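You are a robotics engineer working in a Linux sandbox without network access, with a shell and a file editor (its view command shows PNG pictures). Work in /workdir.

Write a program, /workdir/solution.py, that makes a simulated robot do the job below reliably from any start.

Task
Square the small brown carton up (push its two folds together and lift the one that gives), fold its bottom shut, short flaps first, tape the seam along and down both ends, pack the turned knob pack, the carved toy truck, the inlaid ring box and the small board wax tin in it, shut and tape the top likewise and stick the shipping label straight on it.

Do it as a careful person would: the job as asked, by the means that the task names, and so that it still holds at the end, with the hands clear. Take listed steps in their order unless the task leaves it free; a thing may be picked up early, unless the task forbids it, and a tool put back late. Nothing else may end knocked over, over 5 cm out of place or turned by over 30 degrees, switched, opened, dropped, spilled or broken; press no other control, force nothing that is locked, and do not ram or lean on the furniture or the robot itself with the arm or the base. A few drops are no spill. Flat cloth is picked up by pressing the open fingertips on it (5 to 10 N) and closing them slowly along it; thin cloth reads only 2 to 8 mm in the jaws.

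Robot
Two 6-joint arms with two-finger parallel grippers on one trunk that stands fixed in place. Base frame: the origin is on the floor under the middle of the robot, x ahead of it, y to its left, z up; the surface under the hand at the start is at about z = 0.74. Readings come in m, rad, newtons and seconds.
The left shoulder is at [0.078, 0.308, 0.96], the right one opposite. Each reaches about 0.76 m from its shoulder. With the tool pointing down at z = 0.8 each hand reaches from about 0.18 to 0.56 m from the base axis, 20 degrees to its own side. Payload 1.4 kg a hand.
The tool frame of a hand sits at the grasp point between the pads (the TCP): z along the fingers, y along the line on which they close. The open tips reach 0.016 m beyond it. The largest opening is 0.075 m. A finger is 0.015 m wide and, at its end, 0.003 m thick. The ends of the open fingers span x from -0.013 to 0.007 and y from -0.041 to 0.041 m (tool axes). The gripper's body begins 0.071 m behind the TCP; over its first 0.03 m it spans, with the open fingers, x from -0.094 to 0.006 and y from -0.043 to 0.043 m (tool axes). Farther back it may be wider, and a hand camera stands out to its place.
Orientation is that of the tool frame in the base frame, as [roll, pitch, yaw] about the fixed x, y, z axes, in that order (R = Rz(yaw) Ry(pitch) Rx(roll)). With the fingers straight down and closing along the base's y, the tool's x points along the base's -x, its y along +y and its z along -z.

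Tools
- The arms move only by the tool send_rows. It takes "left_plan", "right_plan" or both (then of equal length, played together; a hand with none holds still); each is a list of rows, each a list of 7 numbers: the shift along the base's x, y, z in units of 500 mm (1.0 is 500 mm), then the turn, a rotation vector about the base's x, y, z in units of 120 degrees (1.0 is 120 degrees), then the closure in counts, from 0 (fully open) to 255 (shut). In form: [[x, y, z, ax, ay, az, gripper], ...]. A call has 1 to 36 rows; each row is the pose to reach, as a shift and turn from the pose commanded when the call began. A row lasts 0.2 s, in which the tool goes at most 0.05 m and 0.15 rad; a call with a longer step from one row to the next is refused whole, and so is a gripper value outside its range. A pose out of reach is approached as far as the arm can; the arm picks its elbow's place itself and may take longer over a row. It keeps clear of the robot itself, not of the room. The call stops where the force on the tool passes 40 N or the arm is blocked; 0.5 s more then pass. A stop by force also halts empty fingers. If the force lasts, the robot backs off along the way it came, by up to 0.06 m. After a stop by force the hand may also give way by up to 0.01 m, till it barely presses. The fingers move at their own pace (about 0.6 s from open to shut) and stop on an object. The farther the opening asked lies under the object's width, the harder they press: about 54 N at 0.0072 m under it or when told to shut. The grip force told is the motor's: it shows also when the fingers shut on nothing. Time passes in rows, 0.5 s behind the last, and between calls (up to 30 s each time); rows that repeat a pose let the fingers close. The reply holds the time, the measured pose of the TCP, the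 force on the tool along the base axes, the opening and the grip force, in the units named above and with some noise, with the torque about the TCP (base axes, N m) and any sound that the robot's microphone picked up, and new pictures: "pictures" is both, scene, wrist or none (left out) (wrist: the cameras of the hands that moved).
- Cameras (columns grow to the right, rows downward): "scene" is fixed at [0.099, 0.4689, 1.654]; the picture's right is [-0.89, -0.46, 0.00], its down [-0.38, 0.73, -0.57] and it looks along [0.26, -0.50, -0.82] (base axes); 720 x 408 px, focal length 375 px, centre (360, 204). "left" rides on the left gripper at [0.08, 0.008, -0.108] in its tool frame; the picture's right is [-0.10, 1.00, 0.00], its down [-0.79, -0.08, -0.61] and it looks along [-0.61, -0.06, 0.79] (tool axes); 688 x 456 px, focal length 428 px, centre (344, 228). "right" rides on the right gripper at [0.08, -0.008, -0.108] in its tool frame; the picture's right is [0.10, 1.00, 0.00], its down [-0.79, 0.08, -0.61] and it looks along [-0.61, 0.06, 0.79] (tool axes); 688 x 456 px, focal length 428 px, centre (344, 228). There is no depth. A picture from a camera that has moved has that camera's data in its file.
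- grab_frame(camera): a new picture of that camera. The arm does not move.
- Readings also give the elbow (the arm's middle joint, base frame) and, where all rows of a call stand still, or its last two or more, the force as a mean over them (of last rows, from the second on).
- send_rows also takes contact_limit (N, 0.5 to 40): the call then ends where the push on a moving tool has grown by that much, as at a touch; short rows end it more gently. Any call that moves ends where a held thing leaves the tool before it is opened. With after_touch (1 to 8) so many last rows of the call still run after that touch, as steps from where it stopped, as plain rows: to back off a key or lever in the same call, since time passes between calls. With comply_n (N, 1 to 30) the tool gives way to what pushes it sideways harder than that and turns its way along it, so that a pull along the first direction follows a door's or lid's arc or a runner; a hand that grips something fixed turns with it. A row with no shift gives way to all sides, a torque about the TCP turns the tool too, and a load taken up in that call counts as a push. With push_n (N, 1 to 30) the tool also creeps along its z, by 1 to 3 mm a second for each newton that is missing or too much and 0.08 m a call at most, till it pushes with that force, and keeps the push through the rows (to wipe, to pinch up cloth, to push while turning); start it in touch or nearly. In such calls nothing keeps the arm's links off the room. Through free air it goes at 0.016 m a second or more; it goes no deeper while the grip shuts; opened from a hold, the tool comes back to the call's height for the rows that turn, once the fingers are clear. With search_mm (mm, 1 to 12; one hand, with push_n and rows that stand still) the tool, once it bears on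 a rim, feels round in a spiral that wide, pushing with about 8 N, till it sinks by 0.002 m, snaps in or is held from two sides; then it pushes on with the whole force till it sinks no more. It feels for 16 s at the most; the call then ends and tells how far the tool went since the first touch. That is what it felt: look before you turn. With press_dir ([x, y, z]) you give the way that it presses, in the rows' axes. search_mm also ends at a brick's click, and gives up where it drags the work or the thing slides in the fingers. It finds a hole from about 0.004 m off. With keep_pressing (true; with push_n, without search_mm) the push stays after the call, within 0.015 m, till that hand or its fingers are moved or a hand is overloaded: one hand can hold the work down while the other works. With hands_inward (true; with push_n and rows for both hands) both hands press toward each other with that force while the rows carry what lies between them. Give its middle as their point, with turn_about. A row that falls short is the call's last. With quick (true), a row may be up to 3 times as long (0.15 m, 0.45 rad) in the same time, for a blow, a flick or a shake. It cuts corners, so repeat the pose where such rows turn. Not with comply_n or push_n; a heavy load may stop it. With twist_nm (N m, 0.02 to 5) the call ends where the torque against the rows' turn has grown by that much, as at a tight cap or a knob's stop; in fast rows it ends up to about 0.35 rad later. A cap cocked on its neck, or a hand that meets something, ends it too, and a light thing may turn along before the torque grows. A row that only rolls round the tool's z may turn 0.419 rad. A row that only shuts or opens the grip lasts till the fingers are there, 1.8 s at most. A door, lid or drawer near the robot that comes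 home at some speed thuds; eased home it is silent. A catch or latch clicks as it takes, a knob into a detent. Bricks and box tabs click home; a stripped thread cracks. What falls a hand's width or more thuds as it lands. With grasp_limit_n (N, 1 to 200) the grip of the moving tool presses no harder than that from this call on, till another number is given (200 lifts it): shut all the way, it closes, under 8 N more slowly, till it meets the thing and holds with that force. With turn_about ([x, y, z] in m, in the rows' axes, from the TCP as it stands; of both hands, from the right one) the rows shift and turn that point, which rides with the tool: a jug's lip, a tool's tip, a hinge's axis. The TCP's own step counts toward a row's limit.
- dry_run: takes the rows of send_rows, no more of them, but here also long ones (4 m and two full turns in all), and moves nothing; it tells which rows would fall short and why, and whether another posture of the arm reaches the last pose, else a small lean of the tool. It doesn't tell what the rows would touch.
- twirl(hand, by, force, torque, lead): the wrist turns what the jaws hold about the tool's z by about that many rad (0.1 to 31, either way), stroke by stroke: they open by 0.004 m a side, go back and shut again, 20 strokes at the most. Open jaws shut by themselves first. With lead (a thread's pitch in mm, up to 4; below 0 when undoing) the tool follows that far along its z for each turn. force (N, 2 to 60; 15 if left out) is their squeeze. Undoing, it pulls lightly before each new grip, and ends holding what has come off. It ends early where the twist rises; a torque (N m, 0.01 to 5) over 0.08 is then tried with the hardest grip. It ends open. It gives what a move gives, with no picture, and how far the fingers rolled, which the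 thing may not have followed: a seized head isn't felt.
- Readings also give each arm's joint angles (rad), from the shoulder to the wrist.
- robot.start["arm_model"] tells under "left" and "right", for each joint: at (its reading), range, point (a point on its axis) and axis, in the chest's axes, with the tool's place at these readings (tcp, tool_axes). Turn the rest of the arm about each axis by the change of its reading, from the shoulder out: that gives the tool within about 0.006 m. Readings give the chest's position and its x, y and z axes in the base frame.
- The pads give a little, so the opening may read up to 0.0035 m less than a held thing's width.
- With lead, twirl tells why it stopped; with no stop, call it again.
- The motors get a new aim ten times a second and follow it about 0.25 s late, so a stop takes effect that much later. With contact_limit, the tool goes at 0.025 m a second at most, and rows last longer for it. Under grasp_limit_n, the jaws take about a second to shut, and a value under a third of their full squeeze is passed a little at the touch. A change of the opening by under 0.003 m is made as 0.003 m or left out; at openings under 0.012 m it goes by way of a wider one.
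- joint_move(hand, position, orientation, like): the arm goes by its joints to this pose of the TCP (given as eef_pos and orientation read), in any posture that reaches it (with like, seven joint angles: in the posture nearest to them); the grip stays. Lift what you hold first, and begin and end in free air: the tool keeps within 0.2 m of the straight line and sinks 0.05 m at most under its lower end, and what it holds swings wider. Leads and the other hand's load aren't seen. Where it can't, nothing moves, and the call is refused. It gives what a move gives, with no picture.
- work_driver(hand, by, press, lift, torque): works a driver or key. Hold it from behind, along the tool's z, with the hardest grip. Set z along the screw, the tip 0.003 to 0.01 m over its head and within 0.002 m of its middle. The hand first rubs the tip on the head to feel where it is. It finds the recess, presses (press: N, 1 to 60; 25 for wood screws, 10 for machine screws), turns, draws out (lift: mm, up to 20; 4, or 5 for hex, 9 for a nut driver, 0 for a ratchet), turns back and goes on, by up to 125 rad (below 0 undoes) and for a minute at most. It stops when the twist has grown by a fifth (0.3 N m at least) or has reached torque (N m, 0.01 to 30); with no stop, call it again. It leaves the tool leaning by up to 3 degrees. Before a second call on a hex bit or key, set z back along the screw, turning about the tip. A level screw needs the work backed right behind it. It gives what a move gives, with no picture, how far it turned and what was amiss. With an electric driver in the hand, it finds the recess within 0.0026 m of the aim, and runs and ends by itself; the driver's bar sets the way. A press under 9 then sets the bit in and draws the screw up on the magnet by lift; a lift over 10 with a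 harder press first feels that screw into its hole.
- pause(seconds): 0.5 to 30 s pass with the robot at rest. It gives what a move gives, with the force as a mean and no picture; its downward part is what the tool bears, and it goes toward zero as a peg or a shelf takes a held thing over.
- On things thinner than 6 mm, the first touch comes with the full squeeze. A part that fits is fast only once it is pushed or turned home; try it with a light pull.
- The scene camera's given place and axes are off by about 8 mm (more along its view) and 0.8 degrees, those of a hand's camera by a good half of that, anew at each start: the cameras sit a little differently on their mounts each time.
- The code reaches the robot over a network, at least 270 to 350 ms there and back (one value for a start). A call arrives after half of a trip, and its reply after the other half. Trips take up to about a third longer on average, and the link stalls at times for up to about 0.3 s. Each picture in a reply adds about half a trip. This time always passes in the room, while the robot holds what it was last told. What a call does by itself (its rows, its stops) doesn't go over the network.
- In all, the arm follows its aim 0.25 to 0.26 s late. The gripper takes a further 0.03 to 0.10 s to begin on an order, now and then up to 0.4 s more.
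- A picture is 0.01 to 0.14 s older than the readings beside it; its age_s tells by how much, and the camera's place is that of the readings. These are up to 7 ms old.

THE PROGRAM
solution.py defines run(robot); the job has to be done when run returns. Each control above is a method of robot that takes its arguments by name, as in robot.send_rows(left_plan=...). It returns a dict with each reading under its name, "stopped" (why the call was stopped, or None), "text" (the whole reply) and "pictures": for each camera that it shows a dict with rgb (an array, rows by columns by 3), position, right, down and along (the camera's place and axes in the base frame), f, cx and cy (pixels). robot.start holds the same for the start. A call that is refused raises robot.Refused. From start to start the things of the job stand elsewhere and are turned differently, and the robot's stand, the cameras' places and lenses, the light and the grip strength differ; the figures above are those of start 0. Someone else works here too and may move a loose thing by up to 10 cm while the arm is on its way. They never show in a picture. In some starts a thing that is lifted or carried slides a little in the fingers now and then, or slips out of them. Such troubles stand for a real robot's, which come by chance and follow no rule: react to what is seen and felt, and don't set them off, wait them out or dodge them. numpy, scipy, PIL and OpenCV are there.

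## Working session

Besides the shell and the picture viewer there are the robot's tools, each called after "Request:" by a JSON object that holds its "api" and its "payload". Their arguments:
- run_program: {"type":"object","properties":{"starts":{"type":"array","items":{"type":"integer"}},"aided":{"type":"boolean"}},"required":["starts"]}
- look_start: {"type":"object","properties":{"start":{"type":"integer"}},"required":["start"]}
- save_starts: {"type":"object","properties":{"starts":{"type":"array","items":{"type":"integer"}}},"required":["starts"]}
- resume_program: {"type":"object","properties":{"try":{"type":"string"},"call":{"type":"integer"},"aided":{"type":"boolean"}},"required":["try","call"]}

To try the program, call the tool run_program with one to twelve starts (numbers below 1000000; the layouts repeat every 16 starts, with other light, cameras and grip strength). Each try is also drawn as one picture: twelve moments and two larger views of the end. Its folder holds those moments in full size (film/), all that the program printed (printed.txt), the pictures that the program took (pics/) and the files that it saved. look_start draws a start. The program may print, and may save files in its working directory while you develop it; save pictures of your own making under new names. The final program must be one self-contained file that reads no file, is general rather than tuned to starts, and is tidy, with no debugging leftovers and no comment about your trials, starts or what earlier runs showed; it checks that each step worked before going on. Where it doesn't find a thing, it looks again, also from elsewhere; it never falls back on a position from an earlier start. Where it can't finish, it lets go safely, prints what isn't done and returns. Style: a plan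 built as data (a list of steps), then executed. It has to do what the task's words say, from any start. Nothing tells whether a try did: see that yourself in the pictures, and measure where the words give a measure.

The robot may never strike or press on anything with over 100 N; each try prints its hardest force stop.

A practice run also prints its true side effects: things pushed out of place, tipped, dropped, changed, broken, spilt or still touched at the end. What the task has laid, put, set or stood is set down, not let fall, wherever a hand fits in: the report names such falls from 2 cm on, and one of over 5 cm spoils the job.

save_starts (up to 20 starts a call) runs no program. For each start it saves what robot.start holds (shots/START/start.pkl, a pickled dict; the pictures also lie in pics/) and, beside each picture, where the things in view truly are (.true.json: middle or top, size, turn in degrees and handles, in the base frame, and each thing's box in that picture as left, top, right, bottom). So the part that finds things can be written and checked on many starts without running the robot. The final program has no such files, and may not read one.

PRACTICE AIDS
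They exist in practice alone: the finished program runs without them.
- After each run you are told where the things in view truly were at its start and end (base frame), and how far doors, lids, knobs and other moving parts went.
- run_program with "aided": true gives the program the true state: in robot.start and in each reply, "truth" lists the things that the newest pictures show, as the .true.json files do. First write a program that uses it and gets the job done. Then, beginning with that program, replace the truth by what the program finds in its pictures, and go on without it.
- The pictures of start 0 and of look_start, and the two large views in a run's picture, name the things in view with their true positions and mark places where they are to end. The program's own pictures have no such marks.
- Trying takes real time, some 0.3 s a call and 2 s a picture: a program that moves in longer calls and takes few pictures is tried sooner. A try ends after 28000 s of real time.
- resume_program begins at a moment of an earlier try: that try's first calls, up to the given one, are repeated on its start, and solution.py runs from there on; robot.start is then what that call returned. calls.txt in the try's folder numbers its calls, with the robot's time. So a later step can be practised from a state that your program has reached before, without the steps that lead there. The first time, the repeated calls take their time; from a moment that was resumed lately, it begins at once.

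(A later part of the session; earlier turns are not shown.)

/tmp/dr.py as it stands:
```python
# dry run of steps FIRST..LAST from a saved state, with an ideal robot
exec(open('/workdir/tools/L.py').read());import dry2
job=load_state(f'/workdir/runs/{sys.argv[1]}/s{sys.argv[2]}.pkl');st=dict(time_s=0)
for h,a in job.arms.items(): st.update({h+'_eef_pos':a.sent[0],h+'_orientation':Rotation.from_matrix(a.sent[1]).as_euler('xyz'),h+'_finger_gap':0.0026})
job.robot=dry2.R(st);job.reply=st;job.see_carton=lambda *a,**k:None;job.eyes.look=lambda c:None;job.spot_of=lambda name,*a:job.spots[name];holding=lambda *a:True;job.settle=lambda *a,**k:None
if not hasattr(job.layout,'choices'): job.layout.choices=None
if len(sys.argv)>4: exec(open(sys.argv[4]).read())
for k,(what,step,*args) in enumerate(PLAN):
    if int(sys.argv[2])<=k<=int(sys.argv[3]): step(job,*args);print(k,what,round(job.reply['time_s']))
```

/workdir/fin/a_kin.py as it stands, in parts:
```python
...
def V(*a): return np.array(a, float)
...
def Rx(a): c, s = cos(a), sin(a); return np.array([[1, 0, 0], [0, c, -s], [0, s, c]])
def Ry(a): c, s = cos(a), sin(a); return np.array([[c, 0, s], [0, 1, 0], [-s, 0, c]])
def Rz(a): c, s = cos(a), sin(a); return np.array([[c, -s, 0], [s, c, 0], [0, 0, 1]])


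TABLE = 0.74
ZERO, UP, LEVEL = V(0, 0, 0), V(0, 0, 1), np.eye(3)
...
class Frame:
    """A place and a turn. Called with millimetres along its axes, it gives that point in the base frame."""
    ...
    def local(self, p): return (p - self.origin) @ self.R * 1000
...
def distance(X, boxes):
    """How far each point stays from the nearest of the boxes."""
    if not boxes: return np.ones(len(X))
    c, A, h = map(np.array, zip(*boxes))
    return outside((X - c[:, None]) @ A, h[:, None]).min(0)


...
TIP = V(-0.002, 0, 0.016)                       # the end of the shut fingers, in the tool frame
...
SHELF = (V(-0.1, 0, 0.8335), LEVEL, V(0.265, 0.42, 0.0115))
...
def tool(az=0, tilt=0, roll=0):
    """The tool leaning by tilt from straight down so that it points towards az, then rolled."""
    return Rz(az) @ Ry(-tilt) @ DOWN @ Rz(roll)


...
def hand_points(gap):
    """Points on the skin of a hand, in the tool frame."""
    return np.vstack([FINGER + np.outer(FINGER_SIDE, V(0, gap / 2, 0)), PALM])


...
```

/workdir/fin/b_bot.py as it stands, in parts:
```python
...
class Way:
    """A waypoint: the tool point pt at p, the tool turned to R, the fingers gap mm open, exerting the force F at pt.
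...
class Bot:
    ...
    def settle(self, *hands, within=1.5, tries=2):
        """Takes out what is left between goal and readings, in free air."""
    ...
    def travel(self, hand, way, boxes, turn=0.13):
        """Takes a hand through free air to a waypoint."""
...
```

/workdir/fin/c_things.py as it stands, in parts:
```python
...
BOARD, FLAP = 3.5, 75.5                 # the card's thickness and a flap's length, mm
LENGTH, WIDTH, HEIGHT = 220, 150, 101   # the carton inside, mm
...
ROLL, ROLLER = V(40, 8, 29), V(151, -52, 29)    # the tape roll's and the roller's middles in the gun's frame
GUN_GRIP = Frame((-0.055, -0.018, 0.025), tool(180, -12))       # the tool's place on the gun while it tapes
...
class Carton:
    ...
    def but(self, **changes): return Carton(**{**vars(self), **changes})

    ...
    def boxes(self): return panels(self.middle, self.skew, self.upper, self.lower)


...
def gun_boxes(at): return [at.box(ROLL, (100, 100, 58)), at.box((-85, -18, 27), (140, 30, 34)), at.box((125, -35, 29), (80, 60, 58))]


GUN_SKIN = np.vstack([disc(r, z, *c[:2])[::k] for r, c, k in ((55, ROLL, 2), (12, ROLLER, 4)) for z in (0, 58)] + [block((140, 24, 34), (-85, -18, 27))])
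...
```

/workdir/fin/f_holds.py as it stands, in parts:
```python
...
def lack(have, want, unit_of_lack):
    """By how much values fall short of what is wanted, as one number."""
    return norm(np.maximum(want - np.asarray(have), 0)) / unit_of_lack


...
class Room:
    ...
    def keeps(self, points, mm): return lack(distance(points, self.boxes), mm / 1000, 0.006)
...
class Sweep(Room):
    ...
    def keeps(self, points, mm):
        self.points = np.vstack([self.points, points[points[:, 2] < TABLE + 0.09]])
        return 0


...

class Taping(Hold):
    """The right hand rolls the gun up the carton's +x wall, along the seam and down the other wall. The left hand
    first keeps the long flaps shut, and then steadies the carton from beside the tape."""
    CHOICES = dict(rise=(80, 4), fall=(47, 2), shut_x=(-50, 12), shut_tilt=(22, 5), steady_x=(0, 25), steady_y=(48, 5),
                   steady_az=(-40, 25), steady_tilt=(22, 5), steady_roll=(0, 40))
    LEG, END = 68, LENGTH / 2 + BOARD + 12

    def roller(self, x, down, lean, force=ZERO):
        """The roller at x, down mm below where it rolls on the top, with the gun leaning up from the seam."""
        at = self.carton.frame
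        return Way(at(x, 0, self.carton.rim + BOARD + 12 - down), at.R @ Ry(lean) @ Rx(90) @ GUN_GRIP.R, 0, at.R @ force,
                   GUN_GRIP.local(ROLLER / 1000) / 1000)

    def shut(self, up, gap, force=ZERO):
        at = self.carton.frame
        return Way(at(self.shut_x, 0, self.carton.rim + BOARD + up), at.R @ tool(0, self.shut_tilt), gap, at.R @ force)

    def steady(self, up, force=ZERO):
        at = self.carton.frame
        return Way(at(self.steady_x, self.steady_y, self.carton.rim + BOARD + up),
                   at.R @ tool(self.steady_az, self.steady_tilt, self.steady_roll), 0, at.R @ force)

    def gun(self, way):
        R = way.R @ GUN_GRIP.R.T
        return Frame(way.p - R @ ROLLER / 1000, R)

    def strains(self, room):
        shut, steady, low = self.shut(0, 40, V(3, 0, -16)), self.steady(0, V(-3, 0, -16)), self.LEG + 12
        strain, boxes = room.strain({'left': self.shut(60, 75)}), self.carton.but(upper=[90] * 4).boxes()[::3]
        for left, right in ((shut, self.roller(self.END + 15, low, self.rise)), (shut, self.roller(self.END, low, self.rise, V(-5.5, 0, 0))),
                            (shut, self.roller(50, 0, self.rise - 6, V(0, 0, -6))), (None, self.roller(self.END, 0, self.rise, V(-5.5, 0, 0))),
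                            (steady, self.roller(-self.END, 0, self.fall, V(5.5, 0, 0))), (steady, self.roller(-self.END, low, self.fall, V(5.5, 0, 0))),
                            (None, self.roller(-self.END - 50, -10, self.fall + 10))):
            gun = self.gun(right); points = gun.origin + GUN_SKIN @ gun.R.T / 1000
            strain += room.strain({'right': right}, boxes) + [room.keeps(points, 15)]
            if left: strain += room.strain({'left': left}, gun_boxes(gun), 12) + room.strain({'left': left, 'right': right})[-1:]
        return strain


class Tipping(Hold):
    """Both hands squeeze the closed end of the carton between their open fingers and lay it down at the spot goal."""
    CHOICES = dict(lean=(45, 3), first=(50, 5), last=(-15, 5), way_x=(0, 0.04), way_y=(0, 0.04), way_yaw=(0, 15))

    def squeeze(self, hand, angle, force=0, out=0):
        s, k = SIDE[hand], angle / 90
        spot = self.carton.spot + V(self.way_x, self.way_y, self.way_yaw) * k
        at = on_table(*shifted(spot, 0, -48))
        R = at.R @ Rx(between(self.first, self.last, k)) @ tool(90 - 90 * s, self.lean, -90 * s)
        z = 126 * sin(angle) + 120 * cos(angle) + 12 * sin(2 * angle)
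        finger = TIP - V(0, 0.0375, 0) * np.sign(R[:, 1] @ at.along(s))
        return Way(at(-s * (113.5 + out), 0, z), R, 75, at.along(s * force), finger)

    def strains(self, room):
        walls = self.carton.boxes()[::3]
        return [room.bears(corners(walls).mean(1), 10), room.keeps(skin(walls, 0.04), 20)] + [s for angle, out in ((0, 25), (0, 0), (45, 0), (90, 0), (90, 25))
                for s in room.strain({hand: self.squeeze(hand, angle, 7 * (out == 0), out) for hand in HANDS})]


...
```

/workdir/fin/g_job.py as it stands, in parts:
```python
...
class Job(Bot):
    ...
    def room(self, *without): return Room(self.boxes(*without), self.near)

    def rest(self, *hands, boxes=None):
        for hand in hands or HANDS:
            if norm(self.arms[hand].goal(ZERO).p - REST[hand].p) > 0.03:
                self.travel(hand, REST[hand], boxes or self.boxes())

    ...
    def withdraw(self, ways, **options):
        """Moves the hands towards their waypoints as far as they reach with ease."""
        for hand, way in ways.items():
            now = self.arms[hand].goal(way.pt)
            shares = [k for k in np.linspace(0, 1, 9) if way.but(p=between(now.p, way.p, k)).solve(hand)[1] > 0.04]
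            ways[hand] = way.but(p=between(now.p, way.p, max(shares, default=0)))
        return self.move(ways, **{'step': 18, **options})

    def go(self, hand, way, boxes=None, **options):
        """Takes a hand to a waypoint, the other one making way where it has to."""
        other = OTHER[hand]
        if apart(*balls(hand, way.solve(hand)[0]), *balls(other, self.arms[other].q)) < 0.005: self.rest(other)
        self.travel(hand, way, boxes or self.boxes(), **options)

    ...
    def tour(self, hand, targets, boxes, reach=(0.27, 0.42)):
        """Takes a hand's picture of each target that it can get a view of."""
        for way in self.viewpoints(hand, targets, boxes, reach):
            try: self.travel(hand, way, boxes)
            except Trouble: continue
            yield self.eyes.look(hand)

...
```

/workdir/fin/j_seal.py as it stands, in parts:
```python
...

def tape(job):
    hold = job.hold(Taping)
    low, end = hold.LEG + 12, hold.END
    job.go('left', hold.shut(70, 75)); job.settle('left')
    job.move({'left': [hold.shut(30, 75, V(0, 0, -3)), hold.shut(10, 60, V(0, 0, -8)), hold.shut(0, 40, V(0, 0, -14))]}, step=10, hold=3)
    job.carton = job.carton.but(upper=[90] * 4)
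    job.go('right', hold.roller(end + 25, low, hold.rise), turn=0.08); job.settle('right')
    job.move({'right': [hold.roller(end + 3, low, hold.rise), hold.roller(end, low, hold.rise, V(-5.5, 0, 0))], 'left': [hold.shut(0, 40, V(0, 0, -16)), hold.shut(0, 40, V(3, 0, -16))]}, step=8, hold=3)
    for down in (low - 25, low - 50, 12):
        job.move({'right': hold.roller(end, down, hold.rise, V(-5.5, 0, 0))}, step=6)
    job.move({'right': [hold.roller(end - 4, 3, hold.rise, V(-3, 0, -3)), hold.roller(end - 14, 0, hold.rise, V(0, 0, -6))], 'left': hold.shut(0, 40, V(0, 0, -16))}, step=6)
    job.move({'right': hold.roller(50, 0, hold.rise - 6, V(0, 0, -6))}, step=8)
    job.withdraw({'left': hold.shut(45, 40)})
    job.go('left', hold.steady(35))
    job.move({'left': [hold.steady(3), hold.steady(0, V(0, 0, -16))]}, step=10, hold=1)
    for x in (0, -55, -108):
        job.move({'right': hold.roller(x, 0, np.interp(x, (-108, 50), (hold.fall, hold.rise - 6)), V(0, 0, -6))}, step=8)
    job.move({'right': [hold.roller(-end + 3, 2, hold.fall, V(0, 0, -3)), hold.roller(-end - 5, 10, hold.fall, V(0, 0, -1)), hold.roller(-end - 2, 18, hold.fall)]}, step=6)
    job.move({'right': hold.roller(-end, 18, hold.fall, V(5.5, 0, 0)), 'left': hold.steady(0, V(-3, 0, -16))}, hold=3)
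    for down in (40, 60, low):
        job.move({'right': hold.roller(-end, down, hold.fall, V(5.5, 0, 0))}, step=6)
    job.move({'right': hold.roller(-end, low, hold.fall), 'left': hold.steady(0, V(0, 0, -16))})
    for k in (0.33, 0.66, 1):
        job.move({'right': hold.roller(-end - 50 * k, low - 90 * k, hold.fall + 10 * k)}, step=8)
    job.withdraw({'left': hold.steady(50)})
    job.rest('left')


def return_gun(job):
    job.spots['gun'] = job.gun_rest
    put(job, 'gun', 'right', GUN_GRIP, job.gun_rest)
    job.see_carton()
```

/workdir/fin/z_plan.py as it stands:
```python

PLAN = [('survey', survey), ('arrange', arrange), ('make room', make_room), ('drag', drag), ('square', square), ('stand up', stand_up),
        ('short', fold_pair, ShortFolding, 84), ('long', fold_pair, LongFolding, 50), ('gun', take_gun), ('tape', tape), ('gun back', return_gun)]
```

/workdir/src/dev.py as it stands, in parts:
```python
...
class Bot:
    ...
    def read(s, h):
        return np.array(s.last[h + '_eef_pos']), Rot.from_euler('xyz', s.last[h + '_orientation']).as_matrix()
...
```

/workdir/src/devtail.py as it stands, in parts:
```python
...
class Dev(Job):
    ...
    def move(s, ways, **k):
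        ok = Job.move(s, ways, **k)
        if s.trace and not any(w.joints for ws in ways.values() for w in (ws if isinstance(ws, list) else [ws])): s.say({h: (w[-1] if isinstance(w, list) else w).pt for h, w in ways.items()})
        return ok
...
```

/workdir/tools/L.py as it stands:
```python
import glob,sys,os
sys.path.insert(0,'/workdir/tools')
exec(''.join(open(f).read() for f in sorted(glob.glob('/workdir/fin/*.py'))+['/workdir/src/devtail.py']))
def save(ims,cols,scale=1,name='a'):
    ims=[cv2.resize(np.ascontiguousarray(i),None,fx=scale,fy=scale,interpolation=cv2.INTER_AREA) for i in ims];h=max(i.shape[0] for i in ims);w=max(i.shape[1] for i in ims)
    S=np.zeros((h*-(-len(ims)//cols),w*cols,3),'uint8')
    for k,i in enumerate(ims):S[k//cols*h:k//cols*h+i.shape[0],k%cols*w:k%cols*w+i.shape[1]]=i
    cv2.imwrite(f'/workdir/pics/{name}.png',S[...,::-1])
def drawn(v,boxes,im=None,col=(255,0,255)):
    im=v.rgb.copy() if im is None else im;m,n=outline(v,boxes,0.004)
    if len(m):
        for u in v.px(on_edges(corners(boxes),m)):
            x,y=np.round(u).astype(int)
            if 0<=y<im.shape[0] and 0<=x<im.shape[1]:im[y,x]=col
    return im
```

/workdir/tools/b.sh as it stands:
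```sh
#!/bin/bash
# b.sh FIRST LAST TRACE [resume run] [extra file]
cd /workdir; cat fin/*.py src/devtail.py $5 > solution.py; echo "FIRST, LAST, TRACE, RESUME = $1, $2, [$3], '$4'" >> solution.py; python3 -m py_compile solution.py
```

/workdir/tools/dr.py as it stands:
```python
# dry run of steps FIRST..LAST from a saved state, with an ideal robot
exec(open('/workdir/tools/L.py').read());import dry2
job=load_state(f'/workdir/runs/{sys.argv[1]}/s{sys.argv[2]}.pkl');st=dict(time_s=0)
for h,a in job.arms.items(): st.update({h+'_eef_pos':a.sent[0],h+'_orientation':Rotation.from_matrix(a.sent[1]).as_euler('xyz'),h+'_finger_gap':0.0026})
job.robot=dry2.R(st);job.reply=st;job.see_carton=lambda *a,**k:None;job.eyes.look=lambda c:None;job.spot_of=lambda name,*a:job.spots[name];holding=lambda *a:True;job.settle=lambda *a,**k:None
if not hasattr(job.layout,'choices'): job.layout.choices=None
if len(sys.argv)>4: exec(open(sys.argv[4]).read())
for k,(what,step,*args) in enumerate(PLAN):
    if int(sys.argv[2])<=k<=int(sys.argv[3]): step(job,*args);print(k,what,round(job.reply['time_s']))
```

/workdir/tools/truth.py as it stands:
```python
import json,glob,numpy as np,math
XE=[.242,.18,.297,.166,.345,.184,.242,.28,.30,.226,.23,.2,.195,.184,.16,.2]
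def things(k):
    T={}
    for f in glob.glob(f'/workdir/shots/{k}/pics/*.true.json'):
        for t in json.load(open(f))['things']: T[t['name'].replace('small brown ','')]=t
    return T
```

Request:
{"api": "resume_program", "payload": {"try": "072_start0", "call": 168, "aided": true}}

```text
start 0: the program ran to its end; ended at 780 s after 189 calls; force stops 0; side effects: gp gun is still touched; picture: runs/079_start0/film.png
truly, at the start (base frame, m): small brown carton middle [0.506, -0.221, 0.742], turned -89.0 degrees; turned knob pack middle [0.447, 0.208, 0.758], turned -175.0 degrees; small brown carton inside top [0.461, -0.222, 0.818], turned -89.0 degrees; carved toy truck middle [0.492, 0.017, 0.759], turned 97.0 degrees; inlaid ring box middle [0.363, -0.055, 0.759], turned -13.0 degrees; small board wax tin middle [0.323, 0.085, 0.755], turned -37.0 degrees; shipping label middle [0.594, 0.043, 0.815], turned -102.0 degrees; small brown carton left bottom flap middle [0.42, -0.188, 0.748], turned to 0.0 degrees (shut 90.0, open 0.0); small brown carton front bottom flap middle [0.417, -0.223, 0.742], turned to 0.0 degrees (shut 90.0, open 0.0); small brown carton left wall middle [0.505, -0.186, 0.748], turned to 2.0 degrees (shut 90.0, open 0.0); small brown carton back bottom flap middle [0.42, -0.373, 0.751], turned to 0.0 degrees (shut 90.0, open 0.0); small brown carton back wall middle [0.509, -0.371, 0.751], turned to 178.0 degrees (shut 90.0, open 0.0); small brown carton left top flap middle [0.59, -0.184, 0.748], turned to 0.0 degrees (shut 90.0, open 0.0); small brown carton front top flap middle [0.595, -0.219, 0.742], turned to 0.0 degrees (shut 90.0, open 0.0); small brown carton back top flap middle [0.598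, -0.369, 0.751], turned to 0.0 degrees (shut 90.0, open 0.0); label feeder middle [0.619, 0.038, 0.777], turned -102.0 degrees
truly, at the end (base frame, m): small brown carton middle [0.371, -0.131, 0.866], turned -38.0 degrees; turned knob pack middle [0.447, 0.208, 0.758], turned -175.0 degrees; small brown carton inside top [0.418, -0.07, 0.911], turned -38.0 degrees; carved toy truck middle [0.557, 0.187, 0.759], turned 96.0 degrees; inlaid ring box middle [0.336, 0.179, 0.759], turned -13.0 degrees; small board wax tin middle [0.323, 0.085, 0.755], turned -37.0 degrees; shipping label middle [0.594, 0.043, 0.815], turned -102.0 degrees; red tape gun middle [0.242, 0.027, 1.054], turned -78.0 degrees; small brown carton left bottom flap middle [0.36, -0.025, 0.913], turned to 90.6 degrees (shut 90.0, open 0.0); small brown carton left wall middle [0.331, -0.001, 0.866], turned to 89.8 degrees (shut 90.0, open 0.0); small brown carton back bottom flap middle [0.442, -0.04, 0.917], turned to 90.4 degrees (shut 90.0, open 0.0); small brown carton front bottom flap middle [0.394, -0.101, 0.917], turned to 90.1 degrees (shut 90.0, open 0.0); small brown carton left top flap middle [0.331, -0.001, 0.782], turned to 0.0 degrees (shut 90.0, open 0.0); small brown carton back wall middle [0.466, -0.01, 0.866], turned to 90.2 degrees (shut 90.0, open 0.0); small brown carton right bottom flap middle [0.476, -0.116, 0.912], turned to 91.1 degrees (shut 90.0, open 0.0); small brown carton back top flap middle [0.465, -0.011, 0.778], turned to 1.9 degrees (shut 90.0, open 0.0)
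truly, parts that move: small brown carton left bottom flap turns from 90 (shut) to 0 (open) degrees: 0 at the start, 0 to 137.1 on the way, 90.6 at the end; small brown carton front bottom flap turns from 90 (shut) to 0 (open) degrees: 0 at the start, -2.1 to 90.4 on the way, 90.1 at the end; small brown carton left wall turns from 90 (shut) to 0 (open) degrees: 2 at the start, 2 to 89.9 on the way, 89.8 at the end; small brown carton back bottom flap turns from 90 (shut) to 0 (open) degrees: 0 at the start, -5 to 90.4 on the way, 90.4 at the end; small brown carton back wall turns from 90 (shut) to 0 (open) degrees: 178 at the start, 90.1 to 178 on the way, 90.2 at the end; small brown carton left top flap turns from 90 (shut) to 0 (open) degrees: 0 at the start, 0 to 0 on the way, 0 at the end; small brown carton front top flap turns from 90 (shut) to 0 (open) degrees: 0 at the start, 0 to 1.4 on the way, 1 at the end; small brown carton back top flap turns from 90 (shut) to 0 (open) degrees: 0 at the start, 0 to 5.1 on the way, 1.9 at the end
r[164 20 317] F[1 2 1] g22 bb=90 bt=2 fb=90 lb=91 lW=90 rb=91 c[370 -135 866]-39/90
#333 r[117 -1 111] F[-5 0 -0] g22 l[-63 1 177] F[3 0 -16] g39 bb=90 bt=2 fb=90 lb=91 lW=90 rb=91 c[370 -135 866]-39/90
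#334 r[117 -1 133] F[-5 -1 1] g22 bb=90 bt=2 fb=90 lb=91 lW=90 rb=91 c[370 -135 866]-39/90 heard: rip
#335 r[116 -1 158] F[-5 -1 1] g22 bb=90 bt=2 fb=90 lb=91 lW=90 rb=91 c[370 -135 866]-39/90 heard: rip
#336 r[107 3 185] F[-4 -1 -0] g22 bb=90 bt=2 fb=90 lb=91 lW=90 rb=91 c[370 -135 866]-39/90 heard: rip
#337 r[94 -3 186] F[1 0 -6] g22 l[-64 0 176] F[-0 0 -16] g39 bb=90 bt=2 fb=90 lb=91 lW=90 rb=91 c[370 -135 866]-39/90
#338 r[53 -5 186] F[-0 0 -5] g22 bb=90 bt=2 fb=90 lb=91 lW=90 rb=91 c[370 -135 866]-39/90 heard: rip
#339 l[-59 1 220] F[-0 0 1] g39 bb=90 bt=2 fb=90 lb=91 lW=90 rb=91 c[370 -135 866]-39/90
#342 l[-15 51 177] F[-0 -0 -15] bb=90 fb=90 lb=91 lW=90 rb=91 c[370 -135 866]-39/90
#344 r[-18 -75 130] F[1 6 -5] g22 bb=90 bt=5 fb=90 lb=91 lW=90 rb=91 c[373 -131 866]-39/90
#345 r[-47 -70 139] F[1 6 -5] g22 bb=90 bt=5 fb=90 lb=91 lW=90 rb=91 c[373 -131 866]-39/90
#346 r[-88 -52 151] F[-0 5 -2] g22 bb=90 bt=5 fb=90 lb=91 lW=90 rb=91 c[373 -130 866]-39/90
#347 r[-113 -23 166] F[1 5 -0] g22 bb=90 bt=5 fb=90 lb=91 lW=90 rb=91 c[373 -131 866]-39/90
#348 r[-71 -30 187] F[0 0 0] g22 l[-17 51 176] F[-3 -0 -16] bb=90 bt=4 fb=90 lb=91 lW=90 rb=91 c[372 -132 866]-39/90
#349 r[-67 -31 171] F[1 1 -1] g22 bb=90 bt=3 fb=90 lb=91 lW=90 rb=91 c[372 -132 866]-39/90
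#350 r[-59 -27 171] F[1 1 -4] g22 bb=90 bt=3 fb=90 lb=91 lW=90 rb=91 c[372 -132 866]-39/90
#351 r[-56 -17 170] F[1 1 -7] g22 bb=90 bt=3 fb=90 lb=91 lW=90 rb=91 c[372 -132 866]-39/90
#352 r[-70 -8 165] F[-4 0 -6] g22 l[-15 52 177] F[-0 -0 -16] bb=90 bt=3 fb=90 lb=91 lW=90 rb=91 c[372 -132 866]-39/90
#353 r[-138 -4 142] F[1 2 -2] g22 bb=90 bt=3 fb=90 lb=91 lW=90 rb=91 c[372 -132 866]-39/90
  #354 NOTE None ['right hand out of reach, approached as far as the arm can: row 4 (row 4: the arm would meet the other arm; short by 0.00']
#354 r[-139 -20 146] F[0 0 -4] g22 bb=90 bt=3 fb=90 lb=91 lW=90 rb=91 c[372 -132 866]-39/90
  #355 NOTE None ['right hand out of reach, approached as far as the arm can: row 1 (row 1: the arm would meet the other arm; short by 0.04']
#355 r[-139 -20 146] F[0 0 -4] g22 bb=90 bt=3 fb=90 lb=91 lW=90 rb=91 c[372 -132 866]-39/90
#356 l[-15 52 218] F[0 -0 -1] bb=90 bt=2 fb=90 lb=91 lW=90 rb=91 c[371 -131 866]-38/90
9 tape #357 t780 cpu1 bb=90 bt=2 fb=90 lb=91 lW=90 rb=91 c[371 -131 866]-38/90
```

```bash
cd /workdir && sed -n 1,24p runs/079_start0/printed.txt | cut -c1-140
```

```text
  ShortFolding 21 35 26 -0 -32 16 -6 -22 -110 8 | 0.5
  see #278 [424 -69 -37] 0.85 n5 sk89 [-3 84 -2 84] err[4 7 0]0
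6 short #278 t0 cpu4 
  LongFolding -1 52 35 19 -74 38 0 -45 | 0.0
#282 r[0 -105 265] F[-0 1 -0] bb=-4 lb=82 lW=88 rb=90 c[369 -133 866]-37/90
#283 r[-1 -105 265] F[0 1 -0] bb=-4 lb=82 lW=88 rb=90 c[369 -133 866]-37/90
#284 l[0 87 232] F[-0 -0 -0] r[-3 -88 234] F[0 1 -1] bb=-3 lb=82 lW=88 rb=90 c[369 -134 866]-37/90
#285 l[2 65 235] F[-1 -5 -1] r[-3 -70 234] F[0 7 -2] bb=14 fb=14 lb=83 lW=89 rb=90 c[369 -135 866]-38/90
#286 l[1 52 229] F[-1 -6 -3] r[-5 -54 231] F[1 8 -3] bb=27 fb=28 lb=84 lW=90 rb=90 c[371 -135 866]-39/90
#287 l[0 33 213] F[-3 -3 -2] r[-5 -40 220] F[1 5 -4] bb=50 fb=44 lb=87 lW=90 rb=90 c[370 -135 866]-39/90
#288 l[1 27 201] F[-0 -2 -5] r[-4 -29 207] F[0 2 -4] bb=65 fb=60 lb=88 lW=90 rb=90 c[371 -134 866]-39/90
#289 l[1 24 188] F[-1 -1 -5] r[-4 -23 193] F[0 1 -4] bb=80 bt=2 fb=76 lb=89 lW=90 rb=90 c[371 -134 866]-39/90
#290 l[1 24 186] F[-0 -0 -5] r[-2 -23 187] F[0 0 -5] bb=82 bt=2 fb=83 lb=89 lW=90 rb=90 c[371 -134 866]-39/90
#292 l[-2 42 226] F[1 0 -0] r[-0 -44 225] F[-0 1 -1] bb=48 bt=2 fb=48 lb=87 lW=90 rb=90 c[371 -134 866]-39/90
#293 l[-2 43 286] F[-0 0 -0] r[0 -45 286] F[-0 1 -1] bb=48 bt=2 fb=48 lb=87 lW=90 rb=90 c[371 -134 866]-39/90
  see #303 [423 -69 -38] 0.85 n5 sk91 [50 84 50 84] err[3 6 0]1
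7 long #303 t0 cpu1 bb=48 bt=2 fb=48 lb=87 lW=90 rb=90 c[371 -134 866]-39/90
  gun #303 0.7 right tilt30 [495 -599 29] [377 -560 35]
8 gun #325 t700 cpu0 
  Taping 84 50 -60 26 -14 49 -39 26 -48 | 0.5
#327 l[-59 1 250] F[0 -0 -0] bb=48 bt=2 fb=48 lb=87 lW=90 rb=90 c[371 -134 866]-39/90
#328 l[-63 0 178] F[0 0 -14] g39 bb=90 bt=2 fb=90 lb=91 lW=90 rb=91 c[370 -135 866]-39/90
#331 r[163 20 317] F[1 1 1] g22 bb=90 bt=2 fb=90 lb=91 lW=90 rb=91 c[370 -135 866]-39/90
#332 r[164 20 317] F[1 2 1] g22 bb=90 bt=2 fb=90 lb=91 lW=90 rb=91 c[370 -135 866]-39/90
```

View /workdir/runs/079_start0/film.png

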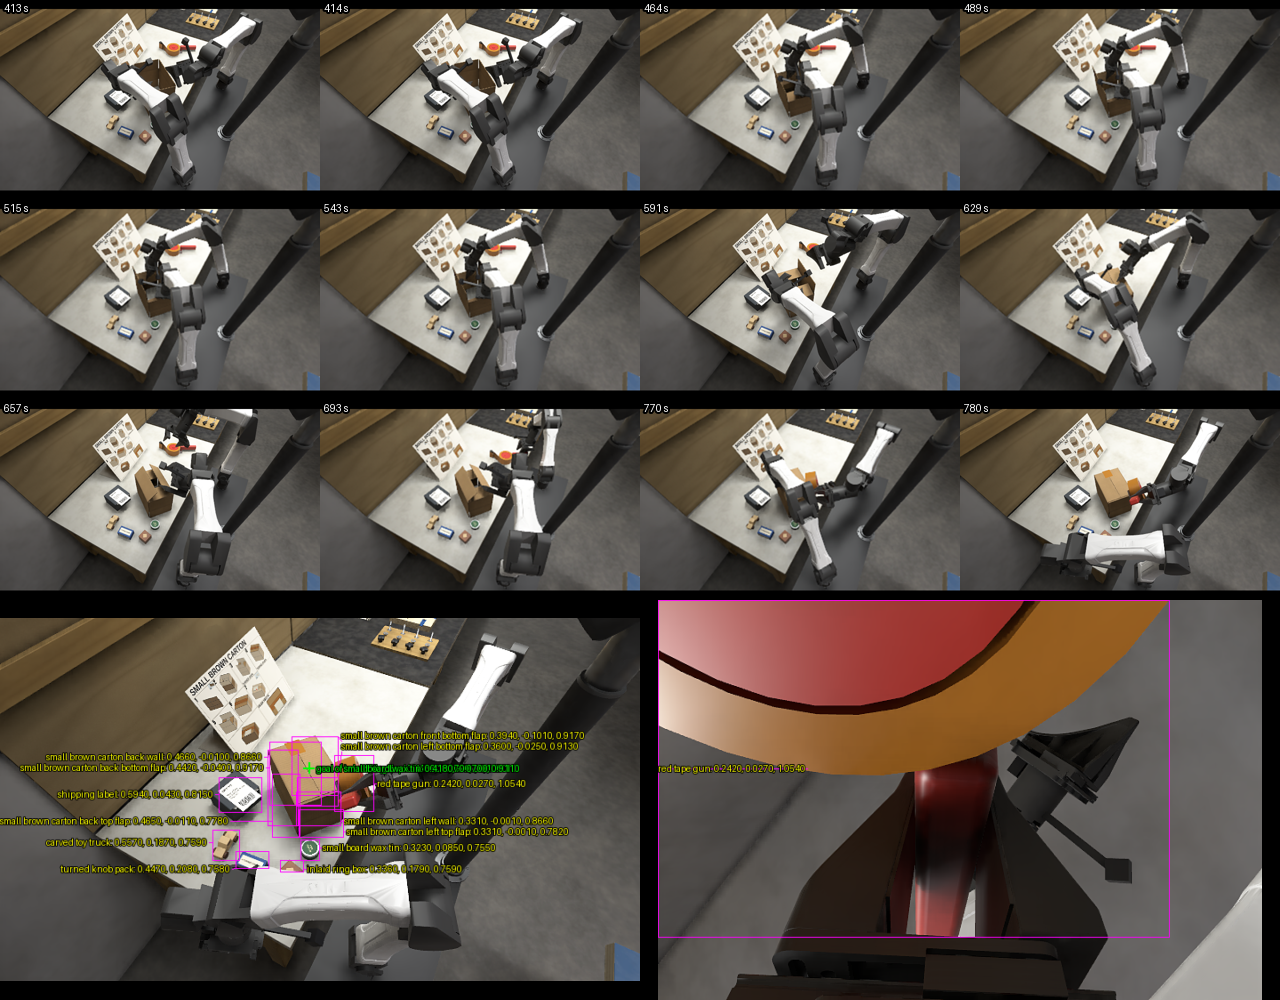

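```bash
cd /workdir && python3 - <<'E'
p='/workdir/fin/f_holds.py'; s=open(p).read()
a=s.index("class Taping(Hold)"); b=s.index("class Tipping(Hold)")
s=s[:a]+'''class Taping(Hold):
    """The right hand rolls the gun up the carton's +x wall, along the seam and down the other wall. The left hand
    first keeps the long flaps shut, and then steadies the carton from beside the tape."""
    CHOICES = dict(rise=(80, 4), fall=(47, 2), shut_x=(-55, 12), shut_tilt=(24, 5), steady_x=(-10, 25), steady_y=(50, 5),
                   steady_az=(-40, 25), steady_tilt=(25, 5), steady_roll=(-40, 40), off_az=(230, 25), off_up=(20, 25))
    LOW, END, PAUSE = 80, LENGTH / 2 + BOARD + 10, 45       # the roller: how far down the walls, x at the walls, x while the left hand shifts

    def roller(self, x, down, force=ZERO, y=0):
        """The roller at x, down mm below where it rolls on the top. The gun leans up from the seam less and less."""
        at, lean = self.carton.frame, np.interp(x, (-95, 95), (self.fall, self.rise))
        return Way(at(x, y, self.carton.rim + BOARD + 10 - down), at.R @ Ry(lean) @ Rx(90) @ GUN_GRIP.R, 0, at.R @ force,
                   GUN_GRIP.local(ROLLER / 1000) / 1000)

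    def torn_off(self, mm):
        """The roller drawn mm away from the end of the tape."""
        x, y, z = Rz(self.off_az) @ Ry(-self.off_up) @ V(mm, 0, 0)
        return self.roller(x - self.END - 10, self.LOW - z, y=y)

    def shut(self, up, gap, force=ZERO):
        at = self.carton.frame
        return Way(at(self.shut_x, 0, self.carton.rim + BOARD + up), at.R @ tool(0, self.shut_tilt), gap, at.R @ force)

    def steady(self, up, force=ZERO):
        at = self.carton.frame
        return Way(at(self.steady_x, self.steady_y, self.carton.rim + BOARD + up),
                   at.R @ tool(self.steady_az, self.steady_tilt, self.steady_roll), 0, at.R @ force)

    def gun(self, way):
        R = way.R @ GUN_GRIP.R.T
        return Frame(way.p - R @ ROLLER / 1000, R)

    def strains(self, room):
        shut, steady, push = self.shut(0, 40, V(3, 0, -16)), self.steady(0, V(-3, 0, -16)), V(5.5, 0, 0)
        strain, walls = room.strain({'left': self.shut(60, 75)}), self.carton.but(upper=[90] * 4).boxes()[::3]
        midway = self.roller(self.PAUSE, 0, -5 * UP)
        for left, right in ((shut, self.roller(self.END + 20, self.LOW)), (shut, self.roller(self.END, 0, -push)), (self.shut(25, 40), midway),
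                            (self.steady(30), midway), (steady, self.roller(-30, 0, -6 * UP)), (steady, self.roller(-self.END, 0, push)),
                            (steady, self.roller(-self.END, self.LOW, push)), (steady, self.torn_off(105))):
            gun = self.gun(right); points = gun.origin + GUN_SKIN @ gun.R.T / 1000
            strain += room.strain({'left': left, 'right': right}) + [room.keeps(points, 15), lack(distance(points, [SHELF]), 0.02, 0.005)]
            strain.append(lack(distance(left.p + (hand_points(left.gap / 1000) - TIP) @ left.R.T, gun_boxes(gun)), 0.012, 0.004))
        return strain + [lack(distance(points, walls), 0.008, 0.004), lack(points[:, 2], TABLE + 0.01, 0.004)]


'''+s[b:]
open(p,'w').write(s)
p='fin/j_seal.py'; s=open(p).read()
a=s.index("def tape(job)"); b=s.index("def return_gun")
s=s[:a]+'''def tape(job):
    hold = job.hold(Taping)
    low, end, push, press = hold.LOW, hold.END, V(5.5, 0, 0), -6 * UP
    job.go('left', hold.shut(70, 75)); job.settle('left')
    job.move({'left': [hold.shut(30, 75, V(0, 0, -3)), hold.shut(10, 60, V(0, 0, -8)), hold.shut(0, 40, V(0, 0, -14))]}, step=10, hold=3)
    job.carton = job.carton.but(upper=[90] * 4)
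    job.travel('right', hold.roller(end + 25, low), job.boxes(), turn=0.08); job.settle('right')
    job.move({'right': [hold.roller(end, low), hold.roller(end, low, -push)], 'left': [hold.shut(0, 40, V(0, 0, -16)), hold.shut(0, 40, V(3, 0, -16))]}, step=8, hold=3)
    for down in (low - 25, low - 50, 14):
        job.move({'right': hold.roller(end, down, -push)}, step=6)
    job.move({'right': [hold.roller(end - 4, 3, V(-3, 0, -3)), hold.roller(end - 14, 0, press)], 'left': hold.shut(0, 40, V(0, 0, -16))}, step=6)
    job.move({'right': hold.roller(hold.PAUSE, 0, press)}, step=8)
    job.withdraw({'left': hold.shut(25, 40)})
    job.move({'left': [hold.steady(30), hold.steady(3), hold.steady(0, V(0, 0, -16))]}, step=10, hold=1)
    for x in (0, -55, -105):
        job.move({'right': hold.roller(x, 0, press)}, step=8)
    job.move({'right': [hold.roller(-end + 3, 2, V(0, 0, -3)), hold.roller(-end - 6, 10, V(0, 0, -1)), hold.roller(-end - 3, 20)]}, step=6)
    job.move({'right': hold.roller(-end, 20, push), 'left': hold.steady(0, V(-3, 0, -16))}, hold=3)
    for down in (40, 60, low):
        job.move({'right': hold.roller(-end, down, push)}, step=6)
    job.move({'right': hold.torn_off(0), 'left': hold.steady(0, V(0, 0, -16))})
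    for mm in (35, 70, 105):
        job.move({'right': hold.torn_off(mm)}, step=8)
    job.withdraw({'left': hold.steady(50)})
    job.rest('left')


'''+s[b:]
s+='''

def inspect(job):
    at = job.carton.frame
    for hand, x in (('left', -113), ('right', 113), ('left', 0)):
        for view in job.tour(hand, [at(x, 0, job.carton.rim - 30)] * 2, job.boxes()): pass
'''
open(p,'w').write(s)
p='fin/z_plan.py'; s=open(p).read()
s=s.replace("('gun back', return_gun)]","('gun back', return_gun), ('inspect', inspect)]")
open(p,'w').write(s)
E
tools/b.sh 9 11 "9" 079_start0; python3 tools/dr.py 079_start0 9 11 2>&1 | tail -5
```

```text
  Taping 86 50 -44 19 -23 56 -40 30 -37 265 69 | 7.9
9 tape 63
10 gun back 81
11 inspect 119
```

```bash
cd /workdir; wc -l fin/*.py; cat tools/b.sh; cat tools/lays.py; cat tools/dr.py; ls
```

```text
  192 fin/a_kin.py
  204 fin/b_bot.py
   77 fin/c_things.py
  265 fin/d_see.py
  129 fin/e_find.py
  288 fin/f_holds.py
  178 fin/g_job.py
  126 fin/h_carry.py
  120 fin/i_carton.py
   84 fin/j_seal.py
    3 fin/z_plan.py
 1666 total
#!/bin/bash
# b.sh FIRST LAST TRACE [resume run] [extra file]
cd /workdir; cat fin/*.py src/devtail.py $5 > solution.py; echo "FIRST, LAST, TRACE, RESUME = $1, $2, [$3], '$4'" >> solution.py; python3 -m py_compile solution.py
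exec(open('/workdir/tools/L.py').read())
from truth import *
LEAF=[(.71,-.305,0),(.617,-.252,4),(.71,-.255,0),(.569,-.323,3),(.83,-.29,0),(.66,-.265,0),(.71,-.265,-5),(.75,-.17,0),(.745,-.35,0),(.70,-.16,0),(.713,-.125,0),(.68,-.33,0),(.644,-.284,4),(.65,-.185,0),(.60,-.17,0),(.725,-.22,0)]
SIDES=[.35,.33,.43,.344,.296,.37,.4,.45,.35,.45,.49,.28,.444,.35,.4,.44]
FLAT=[(.506,-.221,-89),(.382,-.209,-96),(.523,-.255,-116),(.302,-.241,-66),(.551,-.217,-120),(.365,-.21,-100),(.414,-.129,-28),(.423,-.136,-75),(.494,-.114,-99),(.464,-.133,-95),(.448,-.163,2),(.33,-.221,-87),(.362,-.193,-1),(.418,-.194,-73),(.316,-.078,-58),(.437,-.09,-100)]
def lay(k):
    T=things(k);t=T.get('shipping label');f=T.get('label feeder')
    lab=V(*t['centre'][:2],t['yaw']) if t else shifted(V(*f['centre'][:2],f['yaw']),0,-26)
    return dict(feeder=lab,leaflet=V(*LEAF[k]))
def fixed(k): return Room([b for n,s in lay(k).items() for b in shape(n,s)],XE[k])
def show(h): return ' '.join(f'{n}={getattr(h,n):.{0 if abs(c[1])>1 else 2}f}' for n,c in h.CHOICES.items())+f' | {h.left_over:.1f}'
def why(h,room_,th=0.7):
    S=Room.strain;log={}
    def st(self,ways,work=(),mm=7):
        r=S(self,ways,work,mm);K=['lim','give','self','behind','table','fixed','work','arm'];names=[h_[0]+':'+k for h_ in ways for k in K]+['apart']
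        for n,v in zip(names,r):
            if v>th: log[n]=max(log.get(n,0),v)
        return [0*v for v in r]
    Room.strain=st;r=max(h.strains(room_));Room.strain=S
    if r>th: log['other']=r
    return ' '.join(f'{n}={v:.1f}' for n,v in log.items())
# dry run of steps FIRST..LAST from a saved state, with an ideal robot
exec(open('/workdir/tools/L.py').read());import dry2
job=load_state(f'/workdir/runs/{sys.argv[1]}/s{sys.argv[2]}.pkl');st=dict(time_s=0)
for h,a in job.arms.items(): st.update({h+'_eef_pos':a.sent[0],h+'_orientation':Rotation.from_matrix(a.sent[1]).as_euler('xyz'),h+'_finger_gap':0.0026})
job.robot=dry2.R(st);job.reply=st;job.see_carton=lambda *a,**k:None;job.eyes.look=lambda c:None;job.spot_of=lambda name,*a:job.spots[name];holding=lambda *a:True;job.settle=lambda *a,**k:None
if not hasattr(job.layout,'choices'): job.layout.choices=None
if len(sys.argv)>4: exec(open(sys.argv[4]).read())
for k,(what,step,*args) in enumerate(PLAN):
    if int(sys.argv[2])<=k<=int(sys.argv[3]): step(job,*args);print(k,what,round(job.reply['time_s']))
__pycache__
bak
fin
pics
runs
shots
solution.py
src
start0
tools
```

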